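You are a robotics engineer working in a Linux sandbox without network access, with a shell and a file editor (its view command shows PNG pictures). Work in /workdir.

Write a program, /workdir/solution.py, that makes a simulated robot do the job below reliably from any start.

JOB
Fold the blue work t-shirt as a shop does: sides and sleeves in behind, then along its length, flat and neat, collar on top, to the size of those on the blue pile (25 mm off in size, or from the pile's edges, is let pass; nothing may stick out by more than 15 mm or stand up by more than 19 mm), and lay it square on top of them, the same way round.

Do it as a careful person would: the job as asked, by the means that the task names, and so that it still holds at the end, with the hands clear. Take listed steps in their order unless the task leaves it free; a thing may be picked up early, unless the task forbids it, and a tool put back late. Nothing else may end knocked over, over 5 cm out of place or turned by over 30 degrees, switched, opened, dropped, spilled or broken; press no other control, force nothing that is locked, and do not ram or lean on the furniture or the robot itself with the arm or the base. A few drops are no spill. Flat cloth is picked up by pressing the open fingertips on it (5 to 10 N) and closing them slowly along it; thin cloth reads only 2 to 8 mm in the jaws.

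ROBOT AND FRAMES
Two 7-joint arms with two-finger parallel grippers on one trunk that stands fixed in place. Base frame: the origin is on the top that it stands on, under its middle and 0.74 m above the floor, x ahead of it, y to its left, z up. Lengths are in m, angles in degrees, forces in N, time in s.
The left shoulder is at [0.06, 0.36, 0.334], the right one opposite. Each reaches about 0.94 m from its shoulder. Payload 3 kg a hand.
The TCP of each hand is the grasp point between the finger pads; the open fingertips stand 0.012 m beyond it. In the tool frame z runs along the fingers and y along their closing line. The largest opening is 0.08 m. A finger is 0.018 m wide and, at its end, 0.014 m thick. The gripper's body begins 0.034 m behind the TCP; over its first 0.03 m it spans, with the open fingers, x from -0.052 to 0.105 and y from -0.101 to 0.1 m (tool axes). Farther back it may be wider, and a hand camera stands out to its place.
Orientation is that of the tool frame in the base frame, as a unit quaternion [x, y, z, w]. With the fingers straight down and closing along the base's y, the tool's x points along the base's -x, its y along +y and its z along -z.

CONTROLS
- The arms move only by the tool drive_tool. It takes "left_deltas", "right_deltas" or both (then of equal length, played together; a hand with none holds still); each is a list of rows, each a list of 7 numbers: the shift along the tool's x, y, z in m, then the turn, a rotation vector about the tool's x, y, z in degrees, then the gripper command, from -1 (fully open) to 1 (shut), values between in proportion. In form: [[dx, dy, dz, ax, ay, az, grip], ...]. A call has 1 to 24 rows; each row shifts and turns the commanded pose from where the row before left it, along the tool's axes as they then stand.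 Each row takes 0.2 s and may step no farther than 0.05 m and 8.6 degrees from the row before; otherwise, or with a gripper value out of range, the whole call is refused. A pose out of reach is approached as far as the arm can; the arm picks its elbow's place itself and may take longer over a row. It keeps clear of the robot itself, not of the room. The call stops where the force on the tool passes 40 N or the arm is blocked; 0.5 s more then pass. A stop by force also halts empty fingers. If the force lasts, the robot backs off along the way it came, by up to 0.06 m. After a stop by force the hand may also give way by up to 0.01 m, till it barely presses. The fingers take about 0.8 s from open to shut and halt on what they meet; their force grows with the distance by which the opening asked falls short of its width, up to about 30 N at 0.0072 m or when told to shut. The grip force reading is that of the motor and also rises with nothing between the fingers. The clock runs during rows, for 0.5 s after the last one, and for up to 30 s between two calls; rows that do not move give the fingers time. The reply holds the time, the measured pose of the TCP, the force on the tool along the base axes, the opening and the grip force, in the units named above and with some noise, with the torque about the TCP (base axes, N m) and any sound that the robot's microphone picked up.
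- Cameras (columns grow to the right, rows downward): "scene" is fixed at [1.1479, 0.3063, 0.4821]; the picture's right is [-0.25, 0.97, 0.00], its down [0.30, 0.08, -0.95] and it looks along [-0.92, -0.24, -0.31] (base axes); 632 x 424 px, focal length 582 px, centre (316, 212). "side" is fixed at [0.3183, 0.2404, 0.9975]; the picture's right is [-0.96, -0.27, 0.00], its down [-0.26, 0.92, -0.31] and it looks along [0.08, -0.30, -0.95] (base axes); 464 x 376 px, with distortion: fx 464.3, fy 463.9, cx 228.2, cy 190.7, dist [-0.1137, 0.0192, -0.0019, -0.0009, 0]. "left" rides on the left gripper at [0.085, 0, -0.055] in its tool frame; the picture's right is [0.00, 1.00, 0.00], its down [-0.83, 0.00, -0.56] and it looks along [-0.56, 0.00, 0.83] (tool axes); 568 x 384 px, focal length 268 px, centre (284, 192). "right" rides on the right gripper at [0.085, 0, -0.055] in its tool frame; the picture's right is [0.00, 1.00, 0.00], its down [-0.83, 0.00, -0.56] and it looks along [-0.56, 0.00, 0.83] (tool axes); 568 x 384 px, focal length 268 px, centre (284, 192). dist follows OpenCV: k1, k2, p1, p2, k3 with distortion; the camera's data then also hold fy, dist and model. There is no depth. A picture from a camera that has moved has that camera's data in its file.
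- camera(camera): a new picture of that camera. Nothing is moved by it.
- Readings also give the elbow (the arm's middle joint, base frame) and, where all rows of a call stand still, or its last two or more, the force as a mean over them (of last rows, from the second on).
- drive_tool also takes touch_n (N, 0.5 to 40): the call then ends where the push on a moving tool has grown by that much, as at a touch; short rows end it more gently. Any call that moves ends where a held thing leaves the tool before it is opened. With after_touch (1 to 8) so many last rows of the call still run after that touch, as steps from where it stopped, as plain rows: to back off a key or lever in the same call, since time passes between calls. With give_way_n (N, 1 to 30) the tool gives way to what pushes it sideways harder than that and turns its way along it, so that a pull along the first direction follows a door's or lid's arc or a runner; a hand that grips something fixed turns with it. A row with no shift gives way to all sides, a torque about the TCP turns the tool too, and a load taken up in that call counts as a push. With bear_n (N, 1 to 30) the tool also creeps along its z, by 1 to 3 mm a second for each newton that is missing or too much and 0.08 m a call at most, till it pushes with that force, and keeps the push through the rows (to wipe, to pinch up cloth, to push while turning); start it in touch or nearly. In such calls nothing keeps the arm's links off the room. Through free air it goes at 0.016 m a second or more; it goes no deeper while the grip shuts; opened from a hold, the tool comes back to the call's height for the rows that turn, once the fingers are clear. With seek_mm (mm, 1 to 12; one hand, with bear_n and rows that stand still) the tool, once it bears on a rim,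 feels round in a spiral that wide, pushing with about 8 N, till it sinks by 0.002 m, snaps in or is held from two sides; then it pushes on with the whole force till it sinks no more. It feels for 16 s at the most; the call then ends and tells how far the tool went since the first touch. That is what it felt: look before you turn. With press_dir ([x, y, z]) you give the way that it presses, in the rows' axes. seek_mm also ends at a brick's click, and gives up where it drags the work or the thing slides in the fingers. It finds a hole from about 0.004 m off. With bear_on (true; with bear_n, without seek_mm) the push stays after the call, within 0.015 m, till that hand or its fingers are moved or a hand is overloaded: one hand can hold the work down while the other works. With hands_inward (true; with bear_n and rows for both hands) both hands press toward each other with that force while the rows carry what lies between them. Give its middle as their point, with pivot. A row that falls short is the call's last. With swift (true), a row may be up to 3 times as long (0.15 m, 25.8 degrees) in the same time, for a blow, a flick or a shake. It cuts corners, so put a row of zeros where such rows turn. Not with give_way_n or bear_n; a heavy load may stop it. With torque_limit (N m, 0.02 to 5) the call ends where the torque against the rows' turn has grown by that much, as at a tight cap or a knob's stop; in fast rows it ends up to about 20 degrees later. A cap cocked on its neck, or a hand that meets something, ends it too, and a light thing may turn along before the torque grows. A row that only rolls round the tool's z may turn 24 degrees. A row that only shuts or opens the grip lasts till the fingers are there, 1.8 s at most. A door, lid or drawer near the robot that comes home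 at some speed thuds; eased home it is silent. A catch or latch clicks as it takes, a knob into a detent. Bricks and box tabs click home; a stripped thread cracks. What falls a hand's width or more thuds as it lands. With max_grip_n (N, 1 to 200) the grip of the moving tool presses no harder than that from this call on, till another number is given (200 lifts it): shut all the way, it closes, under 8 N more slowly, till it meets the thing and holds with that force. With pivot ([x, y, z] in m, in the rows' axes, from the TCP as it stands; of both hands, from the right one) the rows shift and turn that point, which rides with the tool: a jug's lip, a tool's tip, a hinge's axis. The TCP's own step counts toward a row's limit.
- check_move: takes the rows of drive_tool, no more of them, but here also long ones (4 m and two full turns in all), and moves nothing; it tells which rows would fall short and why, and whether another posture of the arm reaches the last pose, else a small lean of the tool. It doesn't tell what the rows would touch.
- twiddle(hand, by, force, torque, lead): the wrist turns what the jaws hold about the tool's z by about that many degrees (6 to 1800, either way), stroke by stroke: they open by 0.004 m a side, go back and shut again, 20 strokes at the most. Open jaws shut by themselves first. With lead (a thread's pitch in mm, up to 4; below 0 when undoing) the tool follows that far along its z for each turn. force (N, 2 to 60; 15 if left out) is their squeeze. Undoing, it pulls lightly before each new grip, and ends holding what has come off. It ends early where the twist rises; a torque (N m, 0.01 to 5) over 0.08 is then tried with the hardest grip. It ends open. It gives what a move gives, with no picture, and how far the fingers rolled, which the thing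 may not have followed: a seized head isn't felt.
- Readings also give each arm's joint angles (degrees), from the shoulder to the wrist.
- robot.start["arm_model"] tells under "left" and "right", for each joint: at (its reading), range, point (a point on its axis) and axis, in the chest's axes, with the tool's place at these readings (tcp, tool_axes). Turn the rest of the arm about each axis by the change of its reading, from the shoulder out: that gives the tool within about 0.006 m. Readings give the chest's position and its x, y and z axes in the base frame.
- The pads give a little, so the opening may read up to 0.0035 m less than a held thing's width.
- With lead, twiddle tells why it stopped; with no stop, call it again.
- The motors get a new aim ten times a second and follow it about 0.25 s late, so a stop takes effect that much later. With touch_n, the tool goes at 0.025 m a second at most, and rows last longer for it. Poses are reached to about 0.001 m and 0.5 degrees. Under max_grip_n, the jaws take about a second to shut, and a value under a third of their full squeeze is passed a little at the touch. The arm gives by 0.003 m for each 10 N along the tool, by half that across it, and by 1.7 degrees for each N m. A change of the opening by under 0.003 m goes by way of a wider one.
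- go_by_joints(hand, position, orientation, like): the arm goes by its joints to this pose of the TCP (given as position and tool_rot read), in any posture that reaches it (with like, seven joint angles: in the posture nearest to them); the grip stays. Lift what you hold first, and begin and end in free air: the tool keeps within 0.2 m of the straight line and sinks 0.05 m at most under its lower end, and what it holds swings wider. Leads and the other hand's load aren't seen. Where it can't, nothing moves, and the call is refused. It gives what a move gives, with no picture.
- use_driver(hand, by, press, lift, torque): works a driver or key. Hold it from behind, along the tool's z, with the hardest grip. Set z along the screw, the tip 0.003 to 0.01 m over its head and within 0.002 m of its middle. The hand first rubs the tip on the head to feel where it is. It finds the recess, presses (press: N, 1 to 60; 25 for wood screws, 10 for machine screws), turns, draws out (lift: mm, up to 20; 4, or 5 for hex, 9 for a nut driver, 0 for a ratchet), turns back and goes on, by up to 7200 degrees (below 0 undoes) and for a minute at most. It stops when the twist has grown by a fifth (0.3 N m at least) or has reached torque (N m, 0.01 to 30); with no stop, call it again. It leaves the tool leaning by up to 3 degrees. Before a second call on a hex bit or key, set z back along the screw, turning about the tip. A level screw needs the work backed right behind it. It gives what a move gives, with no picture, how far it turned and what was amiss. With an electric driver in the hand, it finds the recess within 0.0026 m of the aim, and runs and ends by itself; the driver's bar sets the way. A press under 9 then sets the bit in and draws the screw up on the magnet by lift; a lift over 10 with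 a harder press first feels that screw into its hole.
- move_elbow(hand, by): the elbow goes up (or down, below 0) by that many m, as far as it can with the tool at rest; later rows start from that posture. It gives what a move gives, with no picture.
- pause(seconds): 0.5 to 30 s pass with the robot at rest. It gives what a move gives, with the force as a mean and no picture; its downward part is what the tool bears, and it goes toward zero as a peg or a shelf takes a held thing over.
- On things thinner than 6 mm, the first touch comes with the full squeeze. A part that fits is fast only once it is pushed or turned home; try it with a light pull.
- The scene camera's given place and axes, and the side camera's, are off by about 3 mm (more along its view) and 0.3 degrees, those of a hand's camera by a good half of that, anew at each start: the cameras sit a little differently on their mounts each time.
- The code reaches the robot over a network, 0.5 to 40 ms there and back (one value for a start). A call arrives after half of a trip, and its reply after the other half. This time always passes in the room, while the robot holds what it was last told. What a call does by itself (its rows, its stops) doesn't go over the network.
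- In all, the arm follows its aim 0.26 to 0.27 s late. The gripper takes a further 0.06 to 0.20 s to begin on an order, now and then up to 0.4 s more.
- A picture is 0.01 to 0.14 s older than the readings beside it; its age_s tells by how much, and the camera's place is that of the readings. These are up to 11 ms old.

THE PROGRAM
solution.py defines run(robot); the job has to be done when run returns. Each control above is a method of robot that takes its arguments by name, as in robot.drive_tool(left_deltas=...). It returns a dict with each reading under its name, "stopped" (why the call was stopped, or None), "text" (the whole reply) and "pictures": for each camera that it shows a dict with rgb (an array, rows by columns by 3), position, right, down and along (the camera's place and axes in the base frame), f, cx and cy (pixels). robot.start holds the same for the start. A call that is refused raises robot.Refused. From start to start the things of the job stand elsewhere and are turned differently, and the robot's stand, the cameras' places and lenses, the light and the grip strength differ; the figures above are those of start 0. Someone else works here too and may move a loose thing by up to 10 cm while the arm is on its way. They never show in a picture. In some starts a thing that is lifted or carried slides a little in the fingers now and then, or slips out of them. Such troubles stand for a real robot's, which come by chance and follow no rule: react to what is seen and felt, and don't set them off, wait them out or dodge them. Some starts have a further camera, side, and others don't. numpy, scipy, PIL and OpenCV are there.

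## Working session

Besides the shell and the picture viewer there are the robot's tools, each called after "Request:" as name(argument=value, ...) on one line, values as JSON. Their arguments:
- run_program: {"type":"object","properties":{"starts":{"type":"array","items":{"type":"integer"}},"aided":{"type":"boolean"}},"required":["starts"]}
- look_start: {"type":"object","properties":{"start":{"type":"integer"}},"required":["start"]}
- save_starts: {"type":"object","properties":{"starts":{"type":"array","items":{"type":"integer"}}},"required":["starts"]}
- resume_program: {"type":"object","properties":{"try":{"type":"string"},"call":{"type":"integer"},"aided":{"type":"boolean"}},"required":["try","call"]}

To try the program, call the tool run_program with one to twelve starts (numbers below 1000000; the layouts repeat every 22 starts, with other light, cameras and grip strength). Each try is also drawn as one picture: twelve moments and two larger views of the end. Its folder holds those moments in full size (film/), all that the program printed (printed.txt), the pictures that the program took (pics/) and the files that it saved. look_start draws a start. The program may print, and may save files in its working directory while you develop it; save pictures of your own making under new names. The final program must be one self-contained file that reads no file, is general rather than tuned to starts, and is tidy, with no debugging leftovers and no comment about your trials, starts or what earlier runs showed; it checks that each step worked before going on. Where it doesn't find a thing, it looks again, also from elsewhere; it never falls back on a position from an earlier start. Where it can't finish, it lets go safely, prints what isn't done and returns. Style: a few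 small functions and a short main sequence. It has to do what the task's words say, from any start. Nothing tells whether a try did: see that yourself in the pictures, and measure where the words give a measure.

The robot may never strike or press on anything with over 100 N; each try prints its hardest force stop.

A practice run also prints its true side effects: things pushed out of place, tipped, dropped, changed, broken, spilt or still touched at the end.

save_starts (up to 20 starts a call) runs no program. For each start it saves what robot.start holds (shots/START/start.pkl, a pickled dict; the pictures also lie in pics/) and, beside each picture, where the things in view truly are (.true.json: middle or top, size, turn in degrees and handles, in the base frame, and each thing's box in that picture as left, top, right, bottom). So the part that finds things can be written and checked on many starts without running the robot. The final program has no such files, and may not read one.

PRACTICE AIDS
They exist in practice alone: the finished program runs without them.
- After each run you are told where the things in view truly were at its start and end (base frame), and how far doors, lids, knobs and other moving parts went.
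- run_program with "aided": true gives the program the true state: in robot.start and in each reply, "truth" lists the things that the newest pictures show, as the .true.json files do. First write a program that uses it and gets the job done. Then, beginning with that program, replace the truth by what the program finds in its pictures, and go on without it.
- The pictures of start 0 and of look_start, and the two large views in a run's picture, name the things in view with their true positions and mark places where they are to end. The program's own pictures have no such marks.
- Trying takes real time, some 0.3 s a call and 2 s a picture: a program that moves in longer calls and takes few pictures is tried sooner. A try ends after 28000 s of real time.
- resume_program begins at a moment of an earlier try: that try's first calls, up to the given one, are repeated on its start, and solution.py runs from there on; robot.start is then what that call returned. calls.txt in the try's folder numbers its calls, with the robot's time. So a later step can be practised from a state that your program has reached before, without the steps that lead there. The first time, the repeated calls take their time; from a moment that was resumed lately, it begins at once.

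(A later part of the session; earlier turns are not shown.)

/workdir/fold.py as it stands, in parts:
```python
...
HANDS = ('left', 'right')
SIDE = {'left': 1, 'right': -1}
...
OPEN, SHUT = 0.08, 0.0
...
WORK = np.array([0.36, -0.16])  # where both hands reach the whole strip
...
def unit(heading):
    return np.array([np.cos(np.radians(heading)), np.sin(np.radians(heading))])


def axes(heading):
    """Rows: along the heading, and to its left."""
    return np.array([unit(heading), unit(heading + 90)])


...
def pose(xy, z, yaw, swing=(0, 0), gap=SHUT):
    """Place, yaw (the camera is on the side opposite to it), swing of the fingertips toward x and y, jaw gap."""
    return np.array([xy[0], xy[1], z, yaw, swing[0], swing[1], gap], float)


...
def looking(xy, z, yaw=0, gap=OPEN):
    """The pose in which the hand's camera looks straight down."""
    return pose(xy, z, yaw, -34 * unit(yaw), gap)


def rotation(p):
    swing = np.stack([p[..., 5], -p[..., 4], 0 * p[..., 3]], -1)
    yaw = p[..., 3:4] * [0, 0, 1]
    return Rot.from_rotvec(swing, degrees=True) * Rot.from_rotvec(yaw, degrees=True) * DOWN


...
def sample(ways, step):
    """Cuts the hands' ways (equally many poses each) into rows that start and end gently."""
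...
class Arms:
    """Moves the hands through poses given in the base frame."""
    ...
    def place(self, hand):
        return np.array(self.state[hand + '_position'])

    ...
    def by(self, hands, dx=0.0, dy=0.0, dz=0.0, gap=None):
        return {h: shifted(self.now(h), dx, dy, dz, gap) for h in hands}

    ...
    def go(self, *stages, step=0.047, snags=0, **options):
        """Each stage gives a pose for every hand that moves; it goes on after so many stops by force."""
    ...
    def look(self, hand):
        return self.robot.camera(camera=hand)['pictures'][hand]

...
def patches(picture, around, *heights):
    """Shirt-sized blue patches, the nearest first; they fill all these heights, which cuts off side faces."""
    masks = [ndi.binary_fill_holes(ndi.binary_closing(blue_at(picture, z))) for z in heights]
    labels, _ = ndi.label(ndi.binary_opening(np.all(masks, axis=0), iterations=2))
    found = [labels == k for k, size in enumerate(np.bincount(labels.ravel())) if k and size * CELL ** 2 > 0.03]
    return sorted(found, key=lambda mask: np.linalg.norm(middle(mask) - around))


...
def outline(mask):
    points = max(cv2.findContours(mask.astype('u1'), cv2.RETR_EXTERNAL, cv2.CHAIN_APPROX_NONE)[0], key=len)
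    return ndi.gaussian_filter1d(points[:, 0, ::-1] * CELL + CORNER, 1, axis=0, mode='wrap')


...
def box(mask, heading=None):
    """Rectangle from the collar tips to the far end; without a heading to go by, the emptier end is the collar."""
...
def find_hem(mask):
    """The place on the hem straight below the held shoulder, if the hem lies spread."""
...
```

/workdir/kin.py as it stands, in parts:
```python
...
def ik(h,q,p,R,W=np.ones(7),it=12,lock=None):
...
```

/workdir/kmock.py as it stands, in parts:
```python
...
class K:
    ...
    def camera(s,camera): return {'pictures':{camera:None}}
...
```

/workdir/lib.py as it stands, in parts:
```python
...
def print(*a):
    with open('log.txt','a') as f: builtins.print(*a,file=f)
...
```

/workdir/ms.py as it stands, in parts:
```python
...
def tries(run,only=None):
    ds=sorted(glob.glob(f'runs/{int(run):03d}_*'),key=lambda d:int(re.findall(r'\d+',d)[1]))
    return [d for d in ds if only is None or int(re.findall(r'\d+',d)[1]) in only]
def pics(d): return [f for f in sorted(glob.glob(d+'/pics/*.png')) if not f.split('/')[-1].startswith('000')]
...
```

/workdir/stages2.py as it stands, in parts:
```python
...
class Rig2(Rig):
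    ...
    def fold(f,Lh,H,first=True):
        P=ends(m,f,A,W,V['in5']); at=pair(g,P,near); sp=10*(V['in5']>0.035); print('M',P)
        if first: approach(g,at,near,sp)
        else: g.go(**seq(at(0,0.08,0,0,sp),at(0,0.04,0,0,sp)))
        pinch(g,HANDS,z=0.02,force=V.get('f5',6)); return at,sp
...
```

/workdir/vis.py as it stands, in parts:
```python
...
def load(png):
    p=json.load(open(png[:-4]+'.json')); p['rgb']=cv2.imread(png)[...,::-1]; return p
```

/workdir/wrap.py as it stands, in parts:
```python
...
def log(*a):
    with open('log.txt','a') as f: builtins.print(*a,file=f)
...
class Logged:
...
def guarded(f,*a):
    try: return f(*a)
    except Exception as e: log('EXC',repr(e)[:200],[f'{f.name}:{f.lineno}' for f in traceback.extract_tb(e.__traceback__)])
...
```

View /workdir/pics/s1.png

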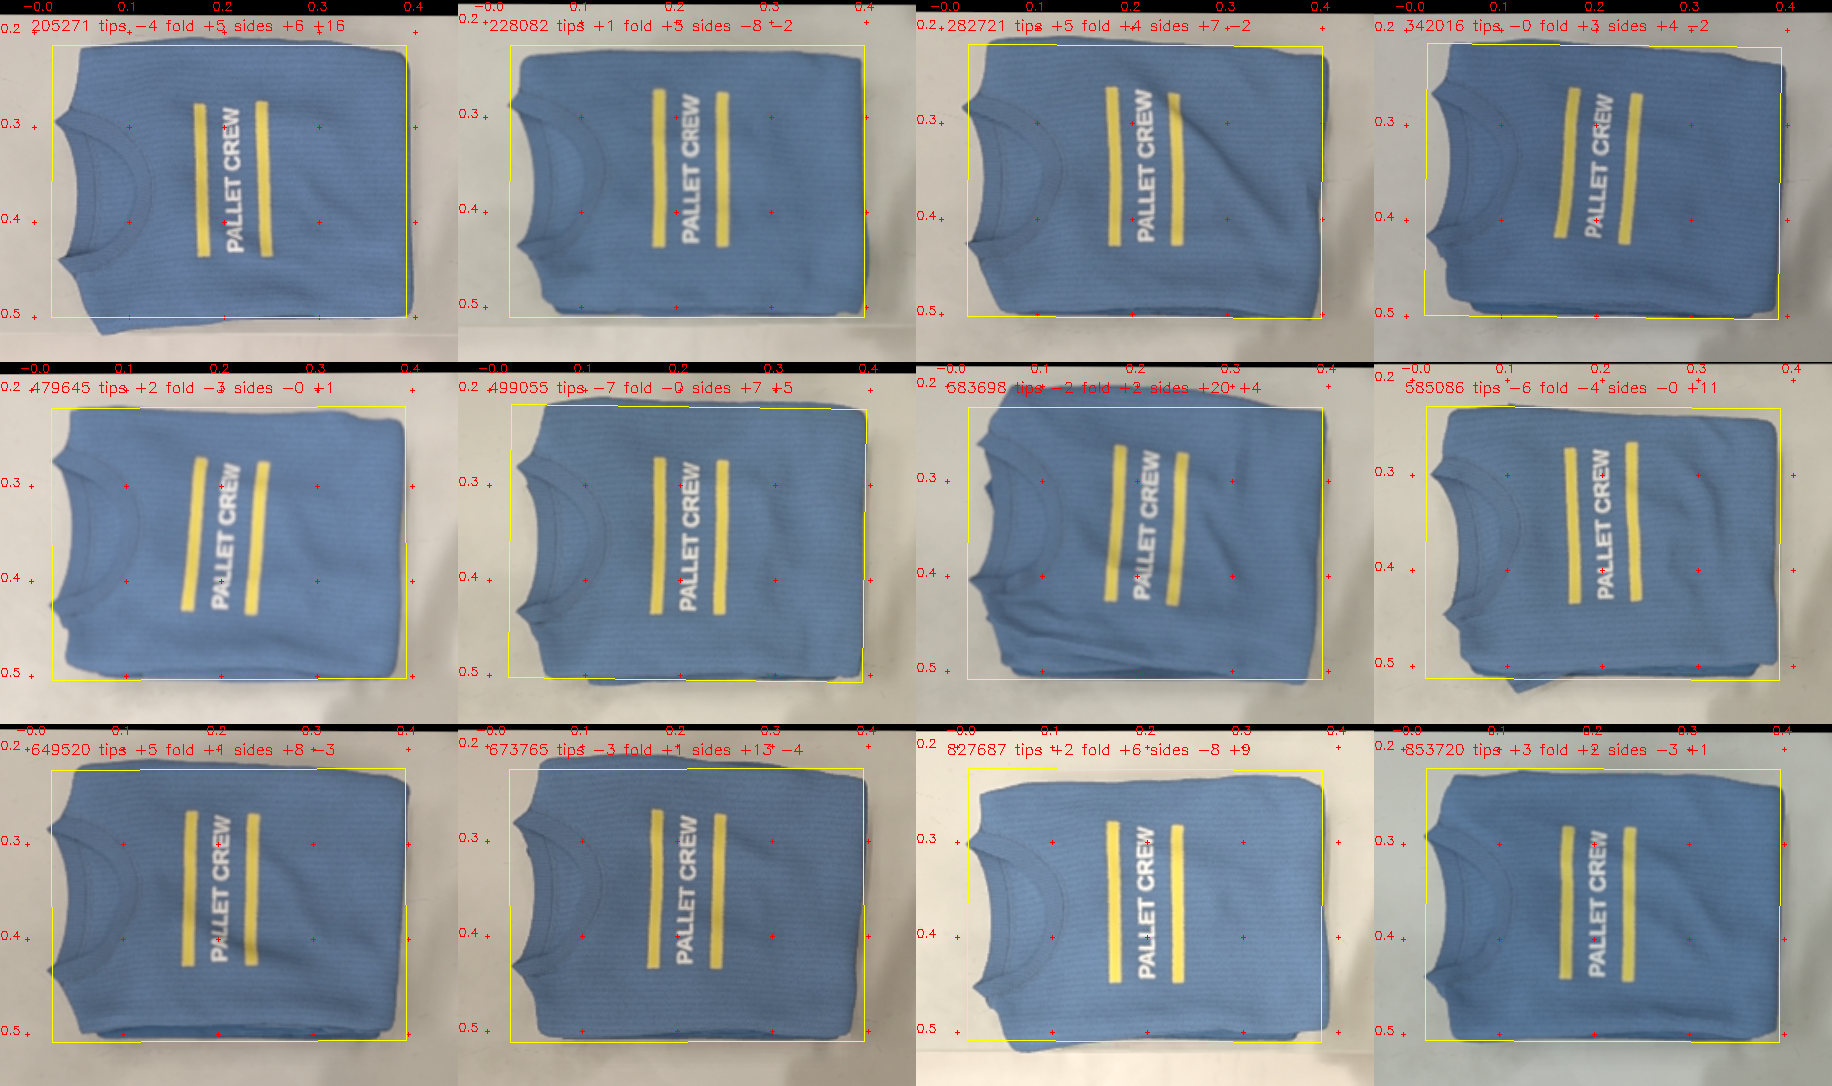

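View /workdir/pics/s3.png

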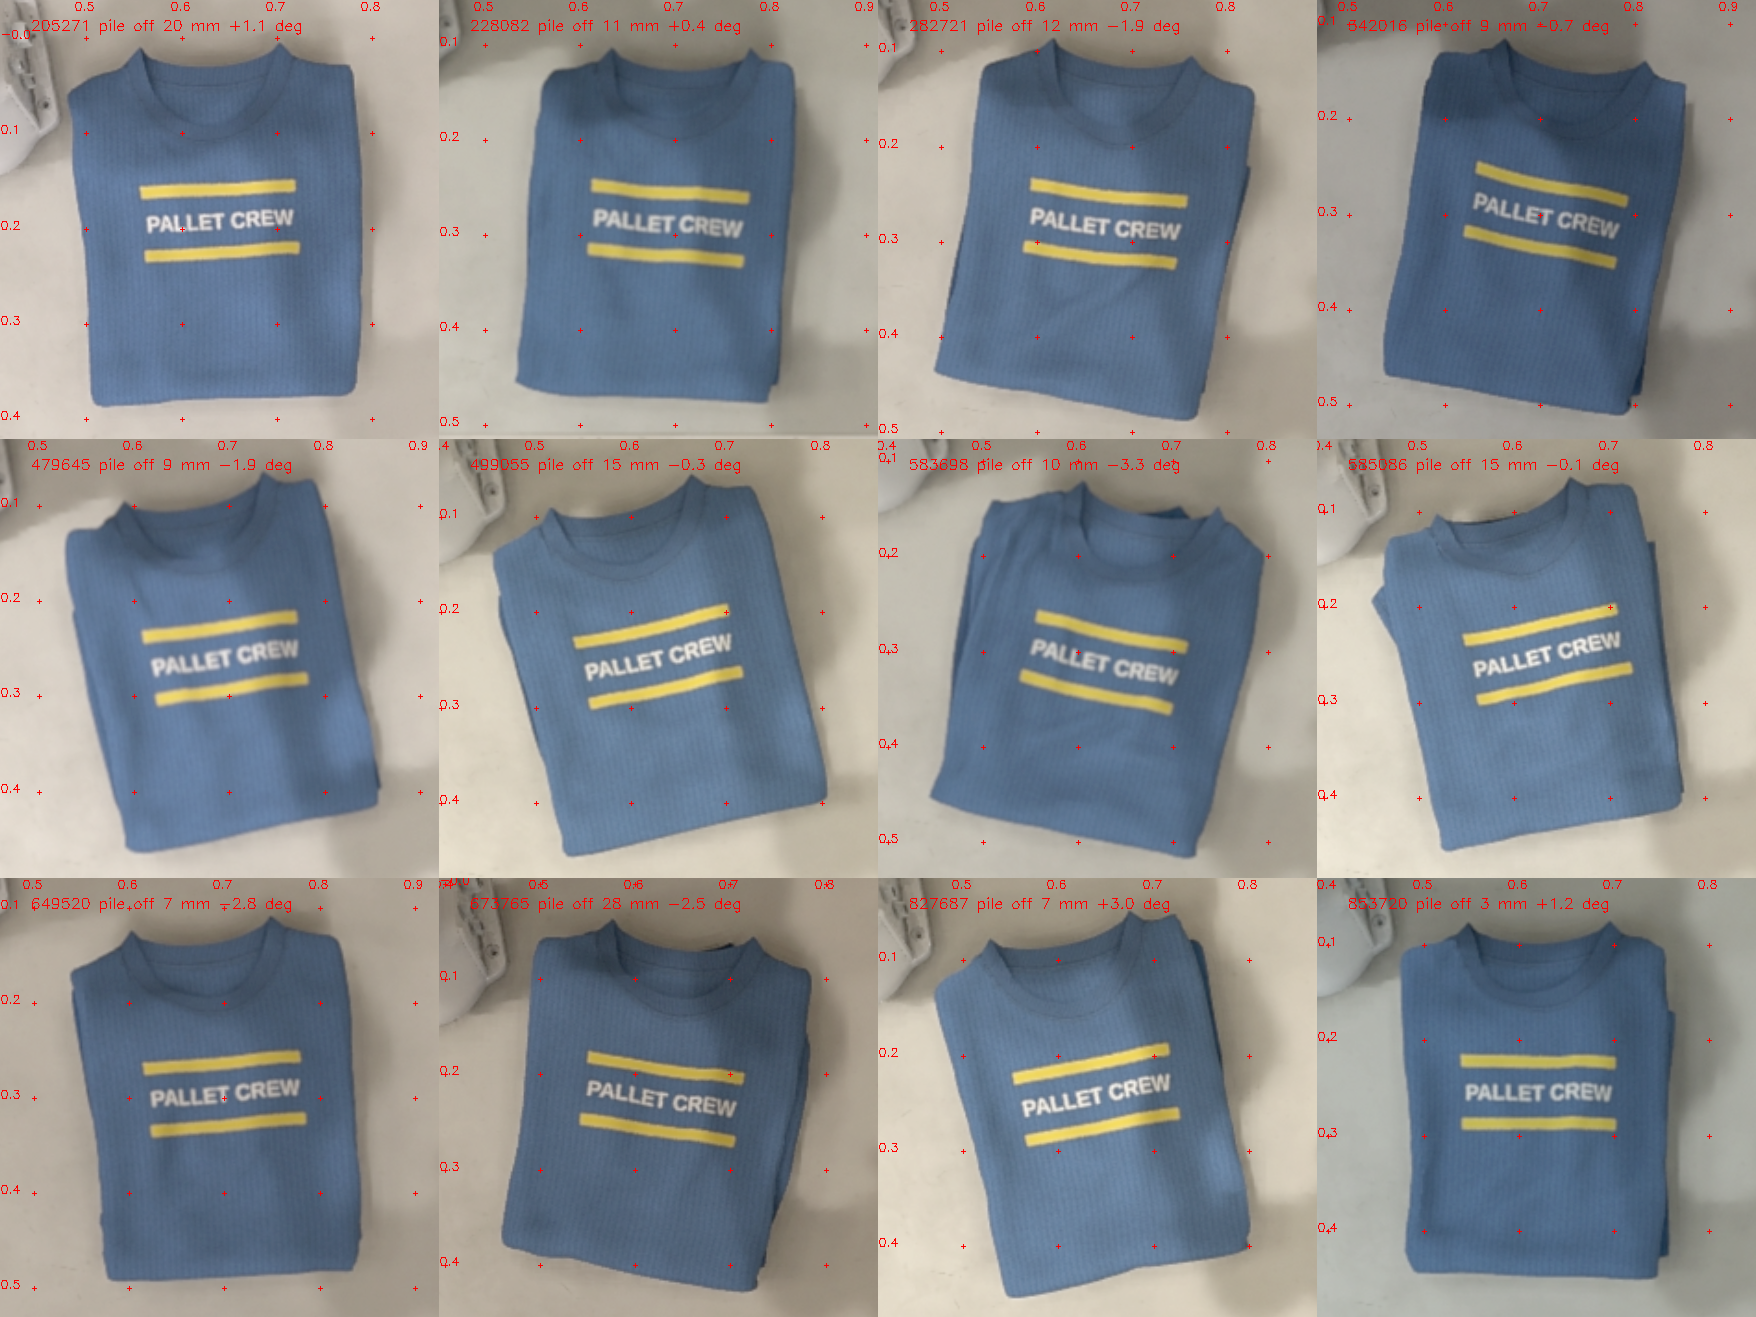

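View /workdir/pics/s5.png

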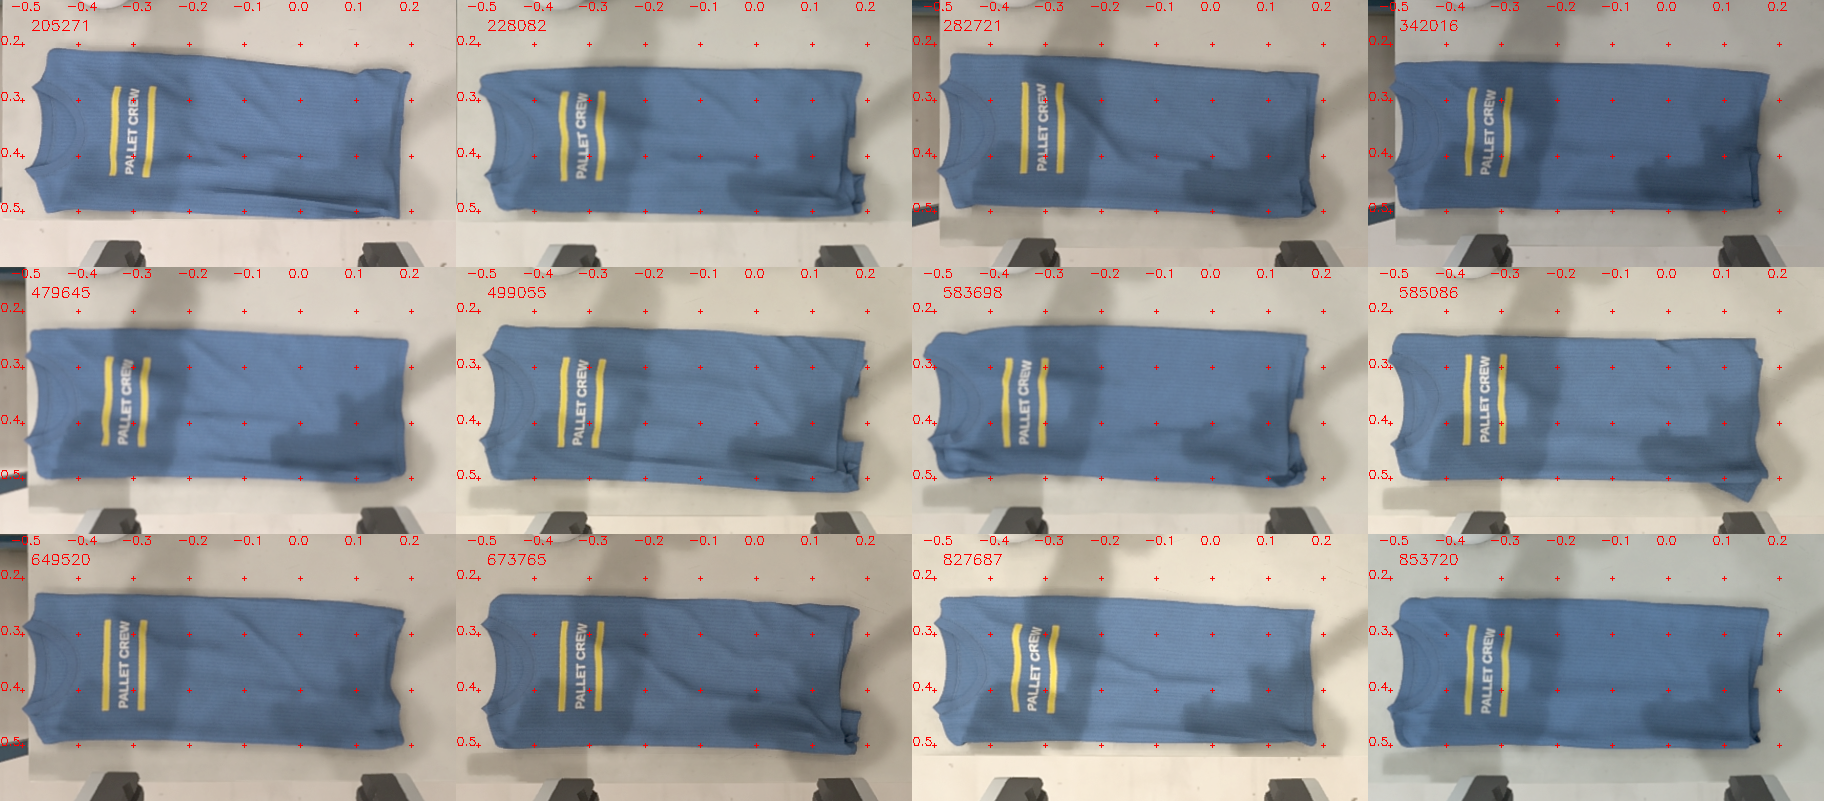

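```bash
cd /workdir && cat hemstat.py | head -40; cat runs/037_start585086/calls.txt | sed -n 20,50p | tr '\n' ';'; ls runs/037_start585086/film; python - <<'E'
import glob,json,re,numpy as np,vis,ms,fold,cv2
# how far anything sticks out of the strip's outer side near the hem, for all runs
out=[]
for run in range(28,38):
  for d in ms.tries(run):
    P=[f for f in ms.pics(d) if 'left' in f]
    for f in P[:8]:
        p=vis.load(f)
        if np.linalg.norm(np.array(p['position'])[:2]-[0.35,-0.09])>0.06: continue
        m=fold.patches(p,fold.WORK,0.01)
        if not m: continue
        b=fold.box(m[0],90)
        if b.length<0.55 or b.length>0.75: continue
        q=(fold.outline(m[0])-b.centre)@fold.axes(b.heading).T; o=q[(q[:,1]<-0.08)]
        ref=o[(o[:,0]>0.0)&(o[:,0]<0.18)]; c=np.polyfit(ref[:,0],ref[:,1],1); e=o[o[:,0]>0.18]
        out.append((round(-(e[:,1]-np.polyval(c,e[:,0])).min()*1e3),d)); break
out.sort(reverse=True); print(len(out)); print(out[:14])
E
```

```text
"""hemstat.py RUN... : hem geometry before the pinch, and the far hem corner of the strip"""
import sys,re,glob,cv2,numpy as np,vis,ms,fold
ims=[]
for run in sys.argv[1:]:
    for d in sorted(glob.glob(f'runs/{run}_start*'),key=lambda d:int(d.split('start')[1])):
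        L=open(d+'/log.txt').read(); s=int(d.split('start')[1]); P=ms.pics(d)
        a=re.findall(r'pic (\d+) left take_hem',L); b=re.findall(r'pic (\d+) left fold_length',L)
        if not b: continue
        m=fold.patches(vis.load(P[int(a[-1])]),fold.WORK,0.004)[0]; rim=fold.outline(m); near,far=(rim[np.argmax(rim@fold.unit(x))] for x in (140,55))
        p=re.findall(r'take_hem:\d+  l\[([-\d.]+),([-\d.]+),[-\d.]+\] F\S* w([\d.]+)',L)[-1]; p=np.array(p,float)
        u=fold.unit(fold.bearing(far-near)); t=f'{run} {s} L{np.linalg.norm(far-near)*1e3:.0f} f{(far-p[:2])@u*1e3:.0f} w{p[2]}'
        A=vis.top(vis.load(P[int(a[-1])]),0.004,[0.32,0.58],[-0.05,0.16],0.0014,False); cv2.circle(A,(int((p[1]+0.05)/0.0014),int((p[0]-0.32)/0.0014)),4,(0,0,255),-1)
        B=vis.top(vis.load(P[int(b[0])]),0.008,[0.32,0.58],[0.02,0.23],0.0014,False); im=np.hstack([A,B]); im=(255*(im/255.)**0.7).astype('u1'); im[:18]=255; im[:,:2]=0
        cv2.putText(im,t,(4,14),0,.5,(0,0,0),1); ims.append(im)
while len(ims)%6: ims.append(0*ims[0])
cv2.imwrite('pics/s.png',np.vstack([np.hstack(ims[i:i+6]) for i in range(0,len(ims),6)]))
20 36.4 s drive_tool;21 40.1 s drive_tool;22 41.5 s drive_tool;23 44.8 s drive_tool;24 44.8 s camera;25 48.2 s drive_tool;26 49.4 s drive_tool;27 52.7 s drive_tool;28 56.1 s drive_tool;29 58.2 s drive_tool;30 61.1 s drive_tool;31 64.1 s drive_tool;32 65.6 s drive_tool;33 70.0 s drive_tool;34 70.0 s camera;35 74.6 s go_by_joints;36 77.6 s drive_tool;37 78.7 s drive_tool;38 81.7 s drive_tool;39 84.0 s drive_tool;40 87.2 s drive_tool;41 88.6 s drive_tool;42 90.1 s drive_tool;43 93.3 s drive_tool;44 97.4 s go_by_joints;45 97.5 s camera;46 100.3 s go_by_joints;47 100.4 s camera;48 103.1 s go_by_joints;49 103.1 s camera;50 104.9 s drive_tool;00_0s.png
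01_18s.png
02_36s.png
03_56s.png
04_78s.png
05_97s.png
06_124s.png
07_151s.png
08_181s.png
09_216s.png
10_255s.png
11_296s.png
58
[(26, 'runs/032_start873705'), (16, 'runs/032_start444329'), (11, 'runs/029_start21'), (8, 'runs/034_start764808'), (8, 'runs/030_start302756'), (8, 'runs/029_start9'), (7, 'runs/033_start104256'), (6, 'runs/037_start827687'), (6, 'runs/036_start894799'), (6, 'runs/034_start846716'), (6, 'runs/030_start939498'), (6, 'runs/029_start17'), (5, 'runs/035_start839245'), (5, 'runs/029_start16')]
```

```bash
cd /workdir && cat > flap.py <<'E'
import glob,json,re,numpy as np,vis,ms,fold,cv2
out=[]
for run in range(29,38):
  for d in ms.tries(run):
    P=ms.pics(d); P=[f for f in P if 'left' in f]
    for i,f in enumerate(P[:9]):
        p=vis.load(f)
        if abs(p['position'][1]+0.09)>0.02 or p['position'][2]<0.35: continue
        m=fold.patches(p,fold.WORK,0.01)
        if not m: continue
        b=fold.box(m[0],90)
        if b.length<0.55 or b.length>0.75: continue
        q=(fold.outline(m[0])-b.centre)@fold.axes(b.heading).T; o=q[(q[:,1]<-0.08)]
        ref=o[(o[:,0]>0.0)&(o[:,0]<0.18)]; c=np.polyfit(ref[:,0],ref[:,1],1); e=o[o[:,0]>0.18]
        h=[g for g in P[:i] if abs(vis.load(g)['position'][1]-0.12)<0.02 and vis.load(g)['position'][2]>0.35]
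        if h: out.append((round(-(e[:,1]-np.polyval(c,e[:,0])).min()*1e3),d,h[-1],f))
        break
out.sort(reverse=True); print(len(out),[(a,b[5:]) for a,b,_,_ in out[:12]])
ims=[]
for a,d,h,f in out[:6]+out[40:46]+out[-6:]:
    p=vis.load(h); m=fold.patches(p,fold.WORK,0.004)[0]; hem=fold.find_hem(m); rim=fold.outline(m); near,far=(rim[np.argmax(rim@fold.unit(x))] for x in (140,55))
    A=vis.top(p,0.004,[0.3,0.58],[-0.1,0.18],0.0009,False)
    if hem is not None: s=hem-0.028*fold.unit(100); cv2.circle(A,(int((s[1]+0.1)/0.0009),int((s[0]-0.3)/0.0009)),4,(0,0,255),-1)
    B=vis.top(vis.load(f),0.008,[0.3,0.58],[-0.04,0.23],0.0009,False); im=np.hstack([A,B]); im=(255*(im/255.)**0.7).astype('u1'); im[:18]=255; im[:,:2]=0
    cv2.putText(im,f'{d[5:]} out {a} span {np.linalg.norm(far-near)*1e3:.0f}',(4,14),0,.5,(0,0,0),1); ims.append(im)
cv2.imwrite('pics/s.png',np.vstack([np.hstack(ims[i:i+3]) for i in range(0,len(ims),3)]))
E
python flap.py
```

```text
108 [(34, '037_start585086'), (26, '032_start873705'), (16, '032_start444329'), (11, '033_start644167'), (11, '029_start21'), (10, '034_start613638'), (10, '032_start132097'), (8, '037_start673765'), (8, '034_start764808'), (8, '030_start547371'), (8, '030_start302756'), (8, '030_start135387')]
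```

View /workdir/pics/s.png

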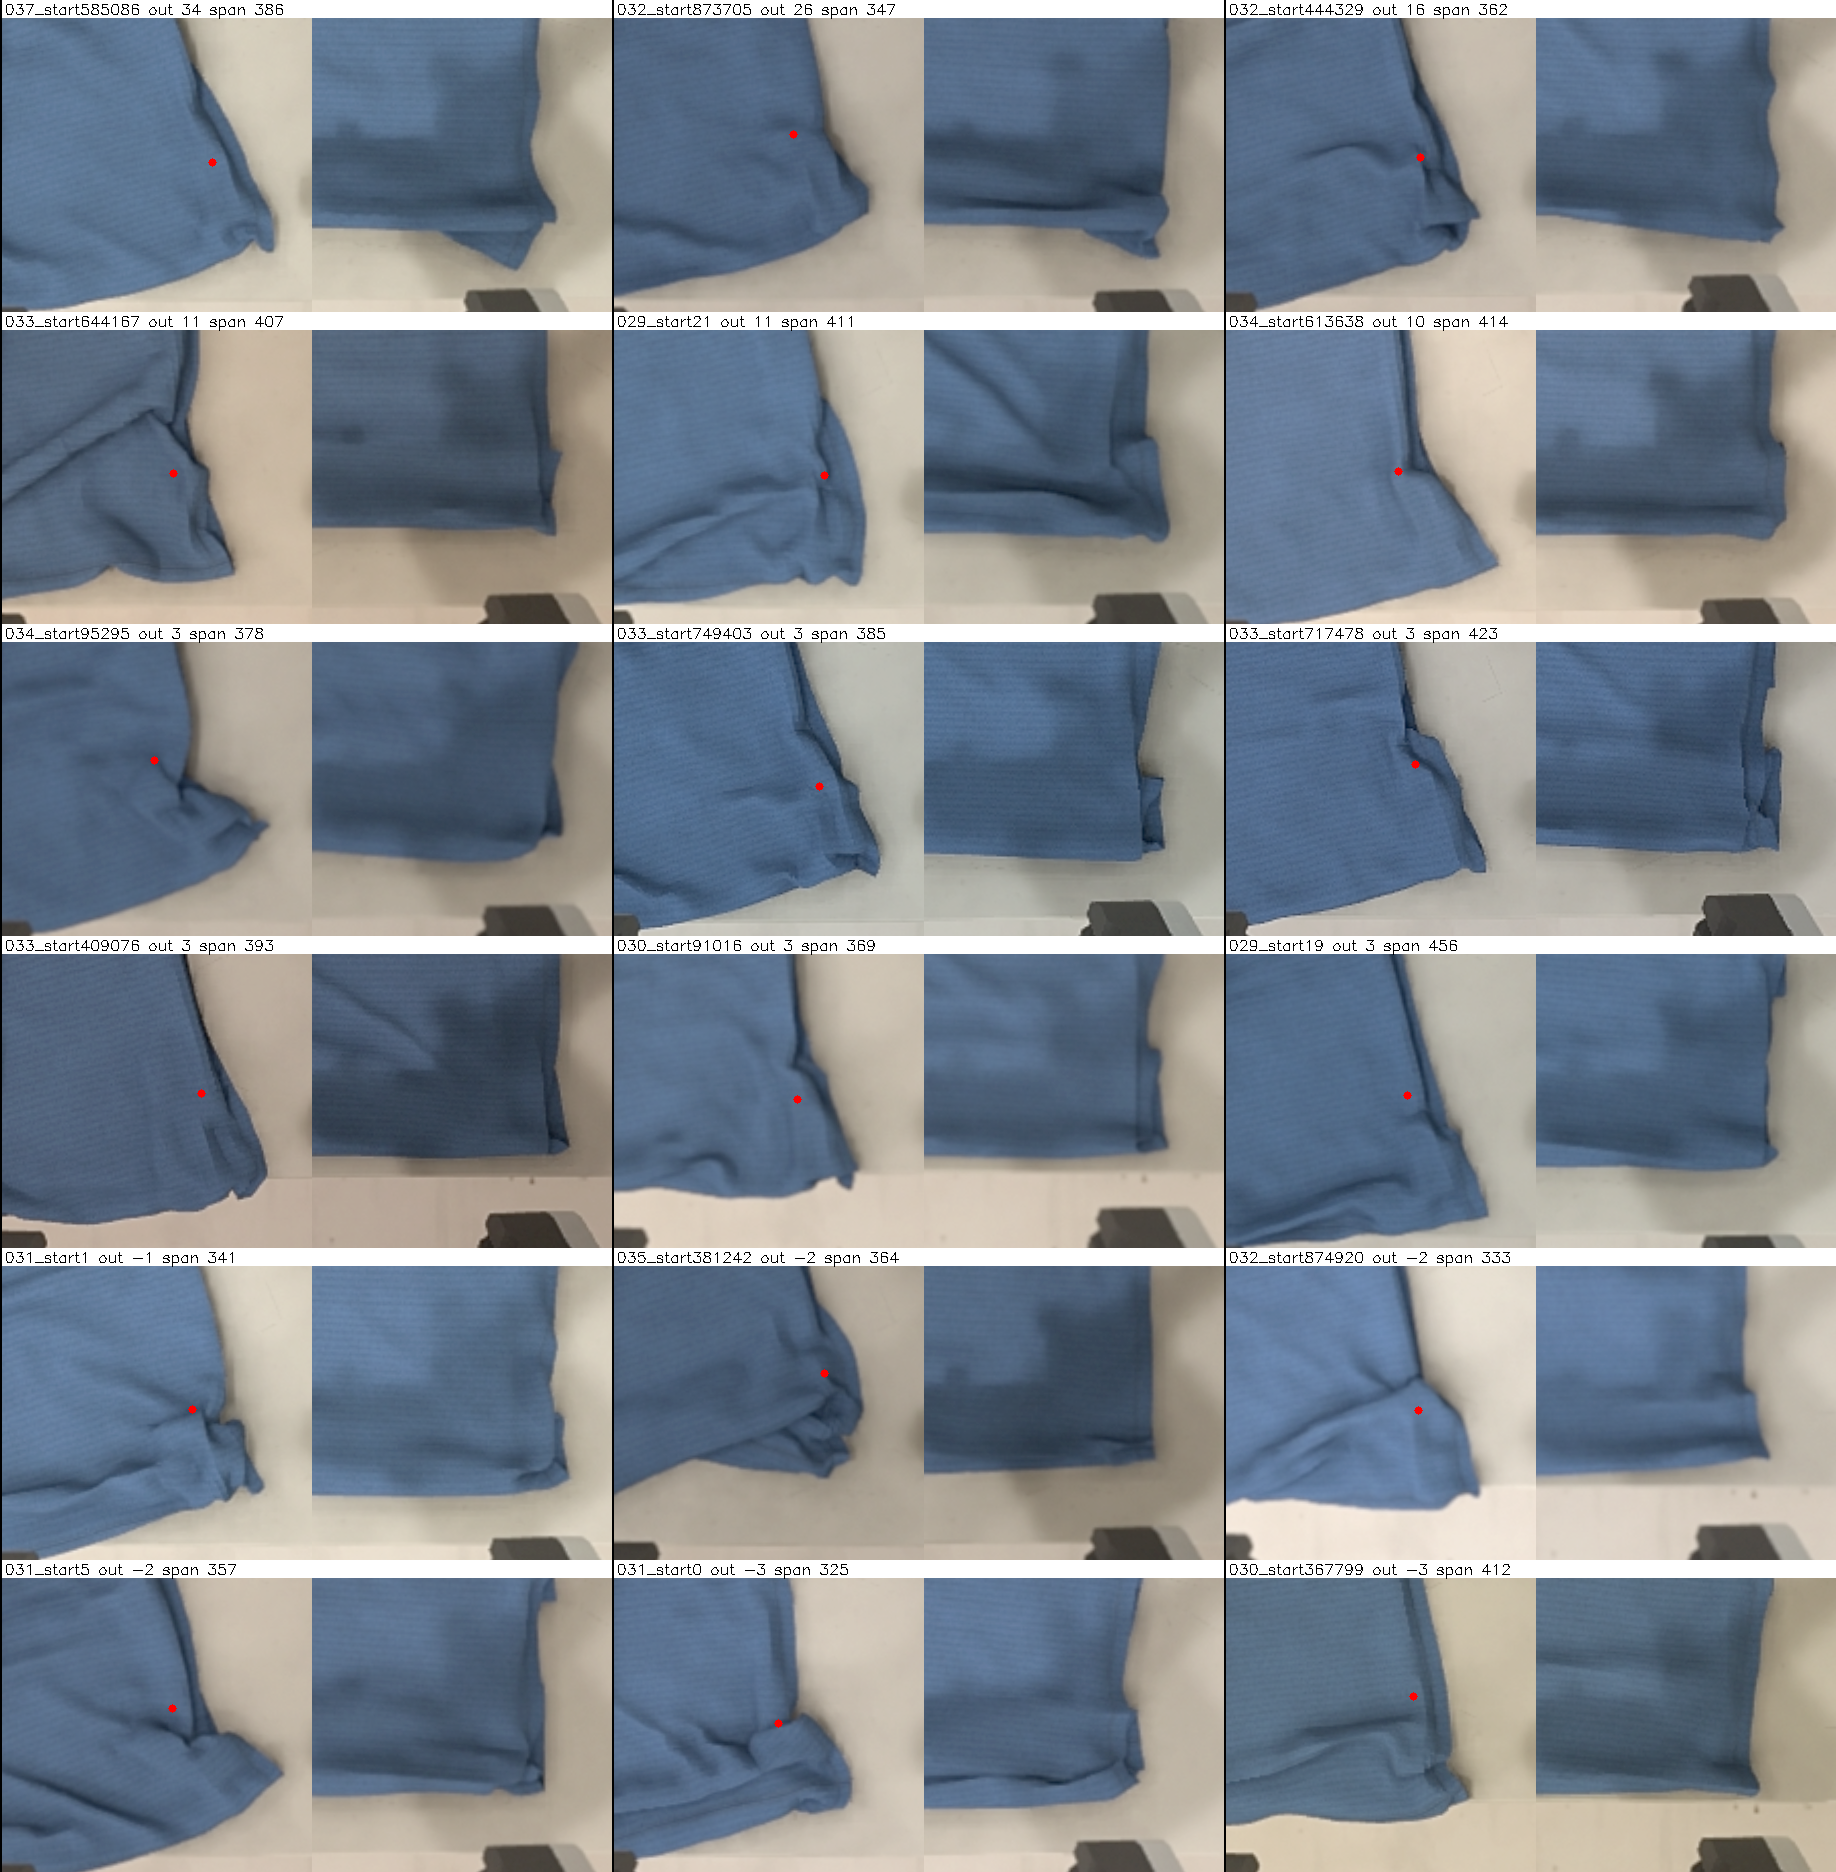

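```bash
cd /workdir && cp solution.py final_037.py && cat > exp27.py <<'E'
import sys; sys.path.insert(0,'/workdir')
from wrap import *
import fold
from fold import HANDS,SIDE,WORK,pose,looking,SHUT
def job(robot):
    arms=fold.Arms(robot); reach={h:arms.place(h)[2] for h in HANDS}; log(arms.place('left'),arms.place('right'),robot.start['left_width'],robot.start['right_width'])
    near, yaw = {'left': 0.22, 'right': 0.2}, {'left': -90, 'right': 180}
    def line(half, x, z, lean, ahead=0.0, up=0.0, y=WORK[1]):
        return {h: pose([near[h] + x + ahead * reach[h], y + SIDE[h] * half], z + up * reach[h], yaw[h], (-lean, 0)) for h in HANDS}
    half=(arms.place('left')[1]-arms.place('right')[1])/2; arms.aim=line(half,0,0,46,up=1)
    def snap(): arms.look('left'); robot.camera(camera='scene')
    snap()
    arms.go(line(half, 0, 0, 22, 0.46, 0.58), line(half, -0.005, 0.022, 0, 1), step=0.035); snap()
    def off(dz, gap): return {**arms.by(['left'], 0.02, 0, dz, gap), **arms.by(['right'], 0, -0.02, dz, gap)}
    arms.go(off(0, 0.04), step=0.008); snap()
    arms.go(off(0.05, 0.06), {'left': looking([0.45, -0.09], 0.42), 'right': pose([0.55, -0.48], 0.2, 180, gap=0.06)}); snap()
def run(robot): guarded(job,Logged(robot))
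E
cp exp27.py solution.py
```

```text
(no output)
```

Request:
resume_program(try="037_start585086", call=30)

```text
start 585086: the program ran to its end; ended at 70 s after 11 calls; force stops 0; side effects: none; picture: runs/038_start585086/film.png
truly, at the start (base frame, m): blue work t-shirt middle [0.363, 0.077, 0.016], its own corners (two of the hem, then the upper outer ends) [[0.437, -0.176, 0.002], [0.339, 0.266, 0.002], [0.38, 0.271, 0.029], [0.291, -0.112, 0.001]], the middle of its top edge [0.161, 0.142, 0.002], 45% lying open; folded work t-shirt middle [0.257, 0.614, 0.029], turned 102.0 degrees; folded work t-shirt middle [0.244, 0.6, 0.009], turned 99.0 degrees
truly, at the end (base frame, m): blue work t-shirt middle [0.372, -0.185, 0.008], its own corners (two of the hem, then the upper outer ends) [[0.53, 0.155, 0.002], [0.357, 0.164, 0.002], [0.455, -0.372, 0.001], [0.304, -0.348, 0.008]], the middle of its top edge [0.357, -0.479, 0.002], 48% lying open
```

```bash
cd /workdir && cp final_037.py solution.py; d=$(ls -dt runs/* | head -1); echo $d; cat $d/log.txt; ls $d/pics; python ms.py 38 all 4 568
```

```text
runs/038_start585086
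[0.221 0.144 0.256] [ 0.201 -0.466  0.27 ] 0.0051 0.0023
  pic 0 left 
  pic 1 scene 
[3 38s 64.2]   l[0.473,0.143,0.024] F[0,-3,1] w4.7 q[23,25,4,142,-6,13,-58] r[0.465,-0.466,0.023] F[-1,2,1] w2.3 q[-8,22,-4,150,8,8,-201]
  pic 2 left 
  pic 3 scene 
[6 60s 65.9]   l[0.491,0.143,0.022] F w39.9 q[22,27,4,138,-5,15,-59] r[0.467,-0.488,0.025] F w40.5 q[-17,22,0,149,-1,9,-197]
  pic 4 left 
  pic 5 scene 
[9 82s 70.3]   l[0.448,-0.091,0.419] F w80.0 q[34,25,9,72,20,109,46] r[0.551,-0.48,0.2] F w60.1 q[-22,4,8,135,0,41,-193]
  pic 6 left 
  pic 7 scene 
042_left.json
042_left.png
043_scene.json
043_scene.png
045_left.json
045_left.png
046_scene.json
046_scene.png
048_left.json
048_left.png
049_scene.json
049_scene.png
051_left.json
051_left.png
052_scene.json
052_scene.png
```

View /workdir/pics/s.png

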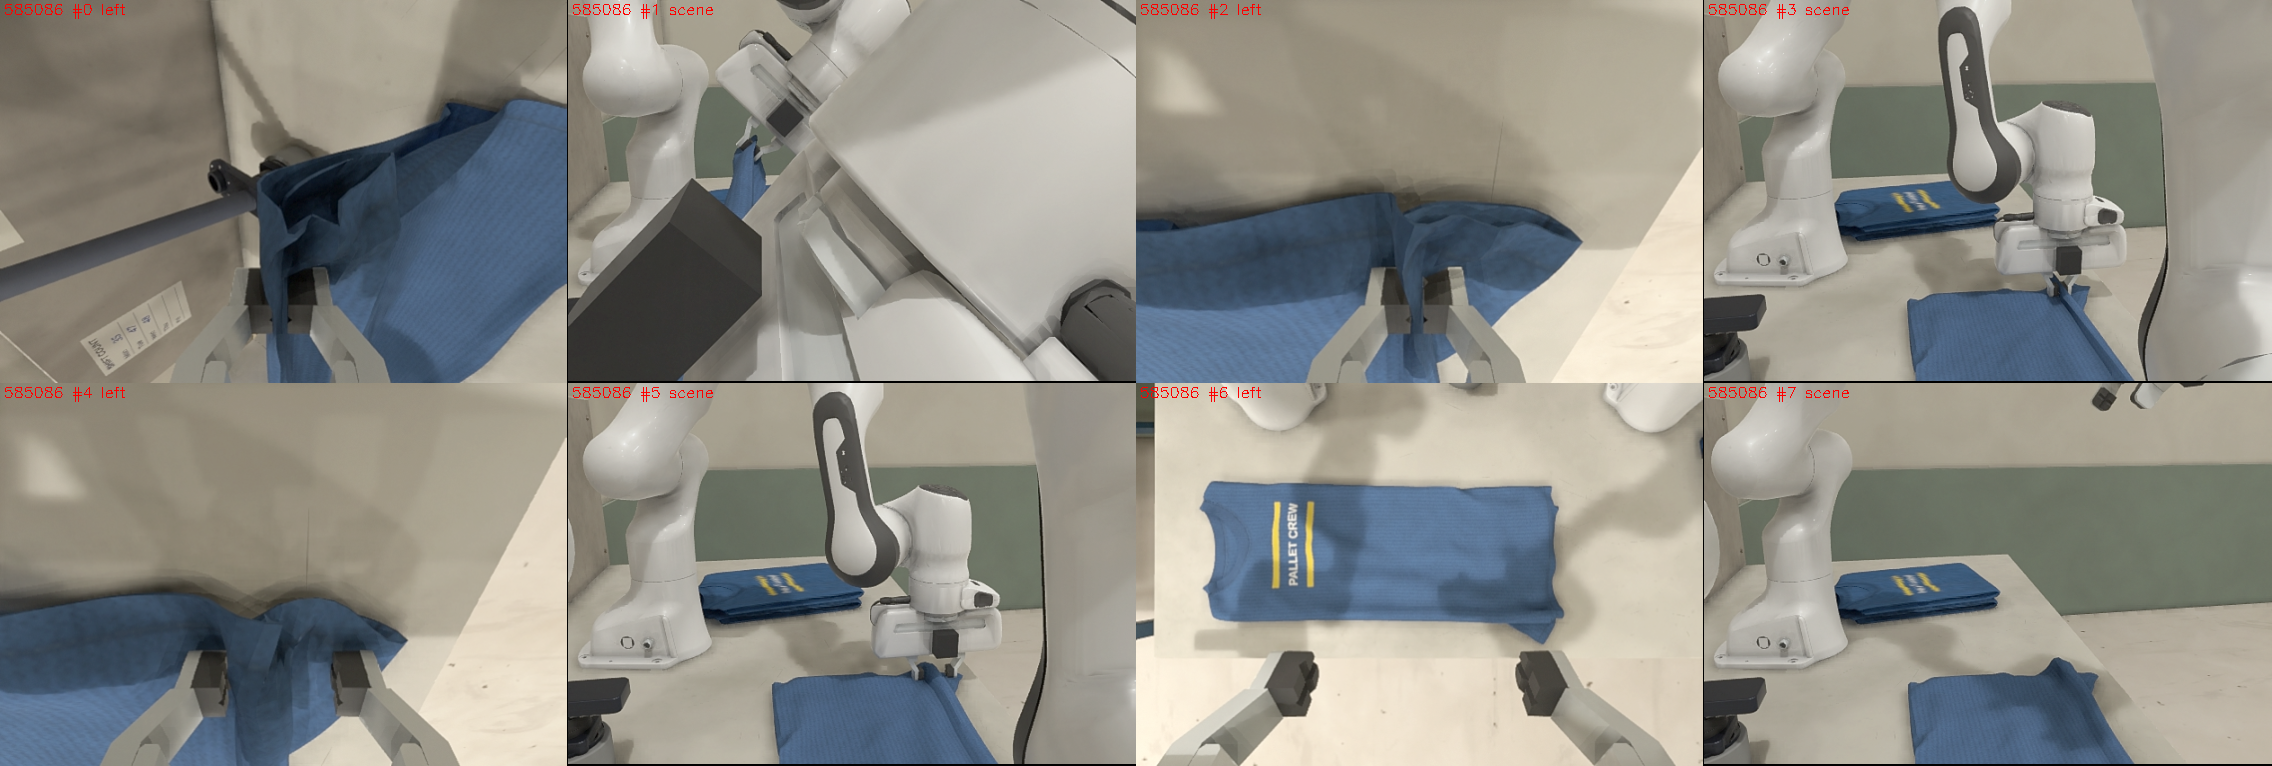

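```bash
cd /workdir && sed -n 1,60p kin.py | cut -c1-200; python - <<'E'
import numpy as np,kin,fold,pickle
np.set_printoptions(precision=0,suppress=True)
s=pickle.load(open('shots/0/start.pkl','rb')); print(s['arm_model']['left']['range'])
P=lambda x,z,l:fold.pose([x,0.144],z,-90,(-l,0))
for way in ([P(.473,.024,0),P(.36,.13,40),P(.40,.07,45),P(.45,.045,32),P(.473,.022,0)],):
    q=np.array([23,25,4,142,-6,13,-58.])
    for p in fold.sample({'left':np.array(way)},0.03)['left']:
        q,e=kin.ik('left',q,p[:3],fold.rotation(p)); print(np.round(p[[0,2]]*1e3),round(p[4]),q,round(e,4))
E
```

```text
import pickle,numpy as np
from scipy.spatial.transform import Rotation as Rot
S=pickle.load(open('/workdir/shots/0/start.pkl','rb')); CH=np.array([0,0,0.3339])
M={h:{k:np.array(v,float) for k,v in S['arm_model'][h].items()} for h in ('left','right')}
def rod(a,t):
    K=np.array([[0,-a[2],a[1]],[a[2],0,-a[0]],[-a[1],a[0],0]]); return np.eye(3)+np.sin(t)*K+(1-np.cos(t))*K@K
def fk(h,q):
    m=M[h]; R=np.eye(3); t=np.zeros(3); P=[];A=[]
    for p,a,d in zip(m['point'],m['axis'],np.radians(np.array(q)-m['at'])):
        a=a/np.linalg.norm(a); P.append(R@p+t+CH); A.append(R@a); r=rod(a,d); t=t+R@(p-r@p); R=R@r
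    p=R@m['tcp']+t+CH; P=np.array(P); A=np.array(A)
    return p,R@m['tool_axes'].T,np.vstack([np.cross(A,p-P).T,A.T]),P
def err(h,q,p,R):
    c,C,J,P=fk(h,q); return np.r_[p-c,Rot.from_matrix(R.as_matrix()@C.T).as_rotvec()],J
def ik(h,q,p,R,W=np.ones(7),it=12,lock=None):
    q=np.array(q,float); lo,hi=M[h]['range'].T
    for _ in range(it):
        e,J=err(h,q,p,R)
        if abs(e).max()<1e-4: break
        w=W.copy()
        if lock is not None: w[lock]=0
        for k in range(3):
            d=np.degrees((w*J).T@np.linalg.solve((w*J)@J.T+1e-5*np.eye(6),e)); d*=min(1,15/max(1e-9,abs(d).max()))
            bad=((q+d<lo)|(q+d>hi))&(w>0)
            if not bad.any(): break
            w[bad]=0
        q=np.clip(q+d,lo,hi)
    return q,np.linalg.norm(err(h,q,p,R)[0][:3])
def upright(h,p,R,q1=None):
    """posture with joint 3 at zero"""
    d=np.array(p[:2])-M[h]['point'][0][:2]; k=1 if h=='right' else -1; az=np.degrees(np.arctan2(d[1],d[0])); x=R.apply([-1,0,0]); yaw=np.degrees(np.arctan2(x[1],x[0]))
    if q1 is not None: return ik(h,[q1,0,k*az-q1,140,0,40,(k*(az-yaw)+209)%360-209],np.array(p),R,it=80,lock=0)
    return ik(h,[k*az,0,0,120,0,60,(k*(az-yaw)+209)%360-209],np.array(p),R,it=80,lock=2)
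def balls(h,q):
    p,R,J,P=fk(h,q); A=J[3:].T; B=[]
    def seg(a,b,r,n,name): B.extend((*(a+(b-a)*t),r,name) for t in np.linspace(0,1,n))
    seg(P[0]-[0,0,0.3],P[0],0.075,5,0); seg(P[1]-0.06*A[1],P[1]+0.06*A[1],0.07,3,1); seg(P[1],P[2],0.065,5,2); seg(P[3]-0.055*A[3],P[3]+0.055*A[3],0.06,3,3); seg(P[2],P[3],0.06,2,3)
    u=(P[4]-P[3]); u/=np.linalg.norm(u); e=P[4]-abs((P[4]-P[3])@A[4])*A[4]*np.sign((P[4]-P[3])@A[4]); seg(e,P[4],0.06,6,4); seg(P[5]-0.04*A[5],P[5]+0.04*A[5],0.055,2,5); seg(p-0.25*R[:,2],p-0.12*R[:,2
    for y in (-0.07,0,0.07): B.append((*(p+R@[0,y,-0.07]),0.035,7))
    B.append((*(p+R@[0.08,0,-0.06]),0.028,7))
    return np.array(B)
def clear(q):
    L,Rr=balls('left',q['left']),balls('right',q['right']); D=np.linalg.norm(L[:,None,:3]-Rr[None,:,:3],axis=2)-L[:,None,3]-Rr[None,:,3]; i,j=np.unravel_index(D.argmin(),D.shape)
    out={'arms':(D.min(),f'{L[i,4]:.0f}-{Rr[j,4]:.0f}')}
    for h,B in (('left',L),('right',Rr)):
        out['back'+h[0]]=((B[:,0]-B[:,3]).min()+0.2,''); out['post'+h[0]]=((np.hypot(B[:,0],B[:,1])-B[:,3]).min()-0.03,''); b=B[(B[:,4]>1)]; out['bench'+h[0]]=((b[:,2]-b[:,3]).min(),'')
        lo,hi=M[h]['range'].T; m=np.minimum(q[h]-lo,hi-q[h]); out['lim'+h[0]]=(m.min()/200,f'q{m.argmin()+1}')
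        a,b=B[B[:,4]<=2],B[B[:,4]>=5]; out['self'+h[0]]=((np.linalg.norm(a[:,None,:3]-b[None,:,:3],axis=2)-a[:,None,3]-b[None,:,3]).min(),'')
    return out
[[-164.0, 164.0], [-99.0, 99.0], [-164.0, 164.0], [6.0, 174.0], [-164.0, 164.0], [-33.0, 179.0], [-209.0, 119.0]]
[460.  36.] -5 [ 19.  23.   8. 142.  -3.  20. -61.] 0.0
[438.  56.] -12 [ 14.  19.  13. 141.   2.  31. -65.] 0.0
[417.  77.] -20 [ 12.  16.  16. 141.   7.  42. -68.] 0.0
[395.  97.] -28 [ 10.  14.  18. 139.  11.  52. -70.] 0.0
[374. 117.] -35 [  9.  13.  18. 138.  13.  62. -71.] 0.0
[367. 120.] -41 [  9.  15.  18. 135.  14.  68. -72.] 0.0
[383.  95.] -43 [  9.  21.  17. 131.  13.  68. -72.] 0.0
[400.  70.] -45 [  9.  28.  16. 126.  11.  69. -72.] 0.0
[426.  57.] -38 [  9.  29.  15. 125.   9.  63. -72.] 0.0
[450.  45.] -31 [ 10.  29.  14. 125.   7.  55. -71.] 0.0
[456.  39.] -23 [ 12.  27.  13. 130.   5.  45. -69.] 0.0
[462.  33.] -15 [ 14.  26.  12. 135.   2.  34. -67.] 0.0
[468.  27.] -7 [ 17.  25.   9. 139.  -2.  23. -63.] 0.0
[472.  23.] -2 [ 21.  25.   6. 141.  -5.  16. -59.] 0.0
[473.  22.] 0 [ 23.  25.   4. 141.  -7.  13. -57.] 0.0
```

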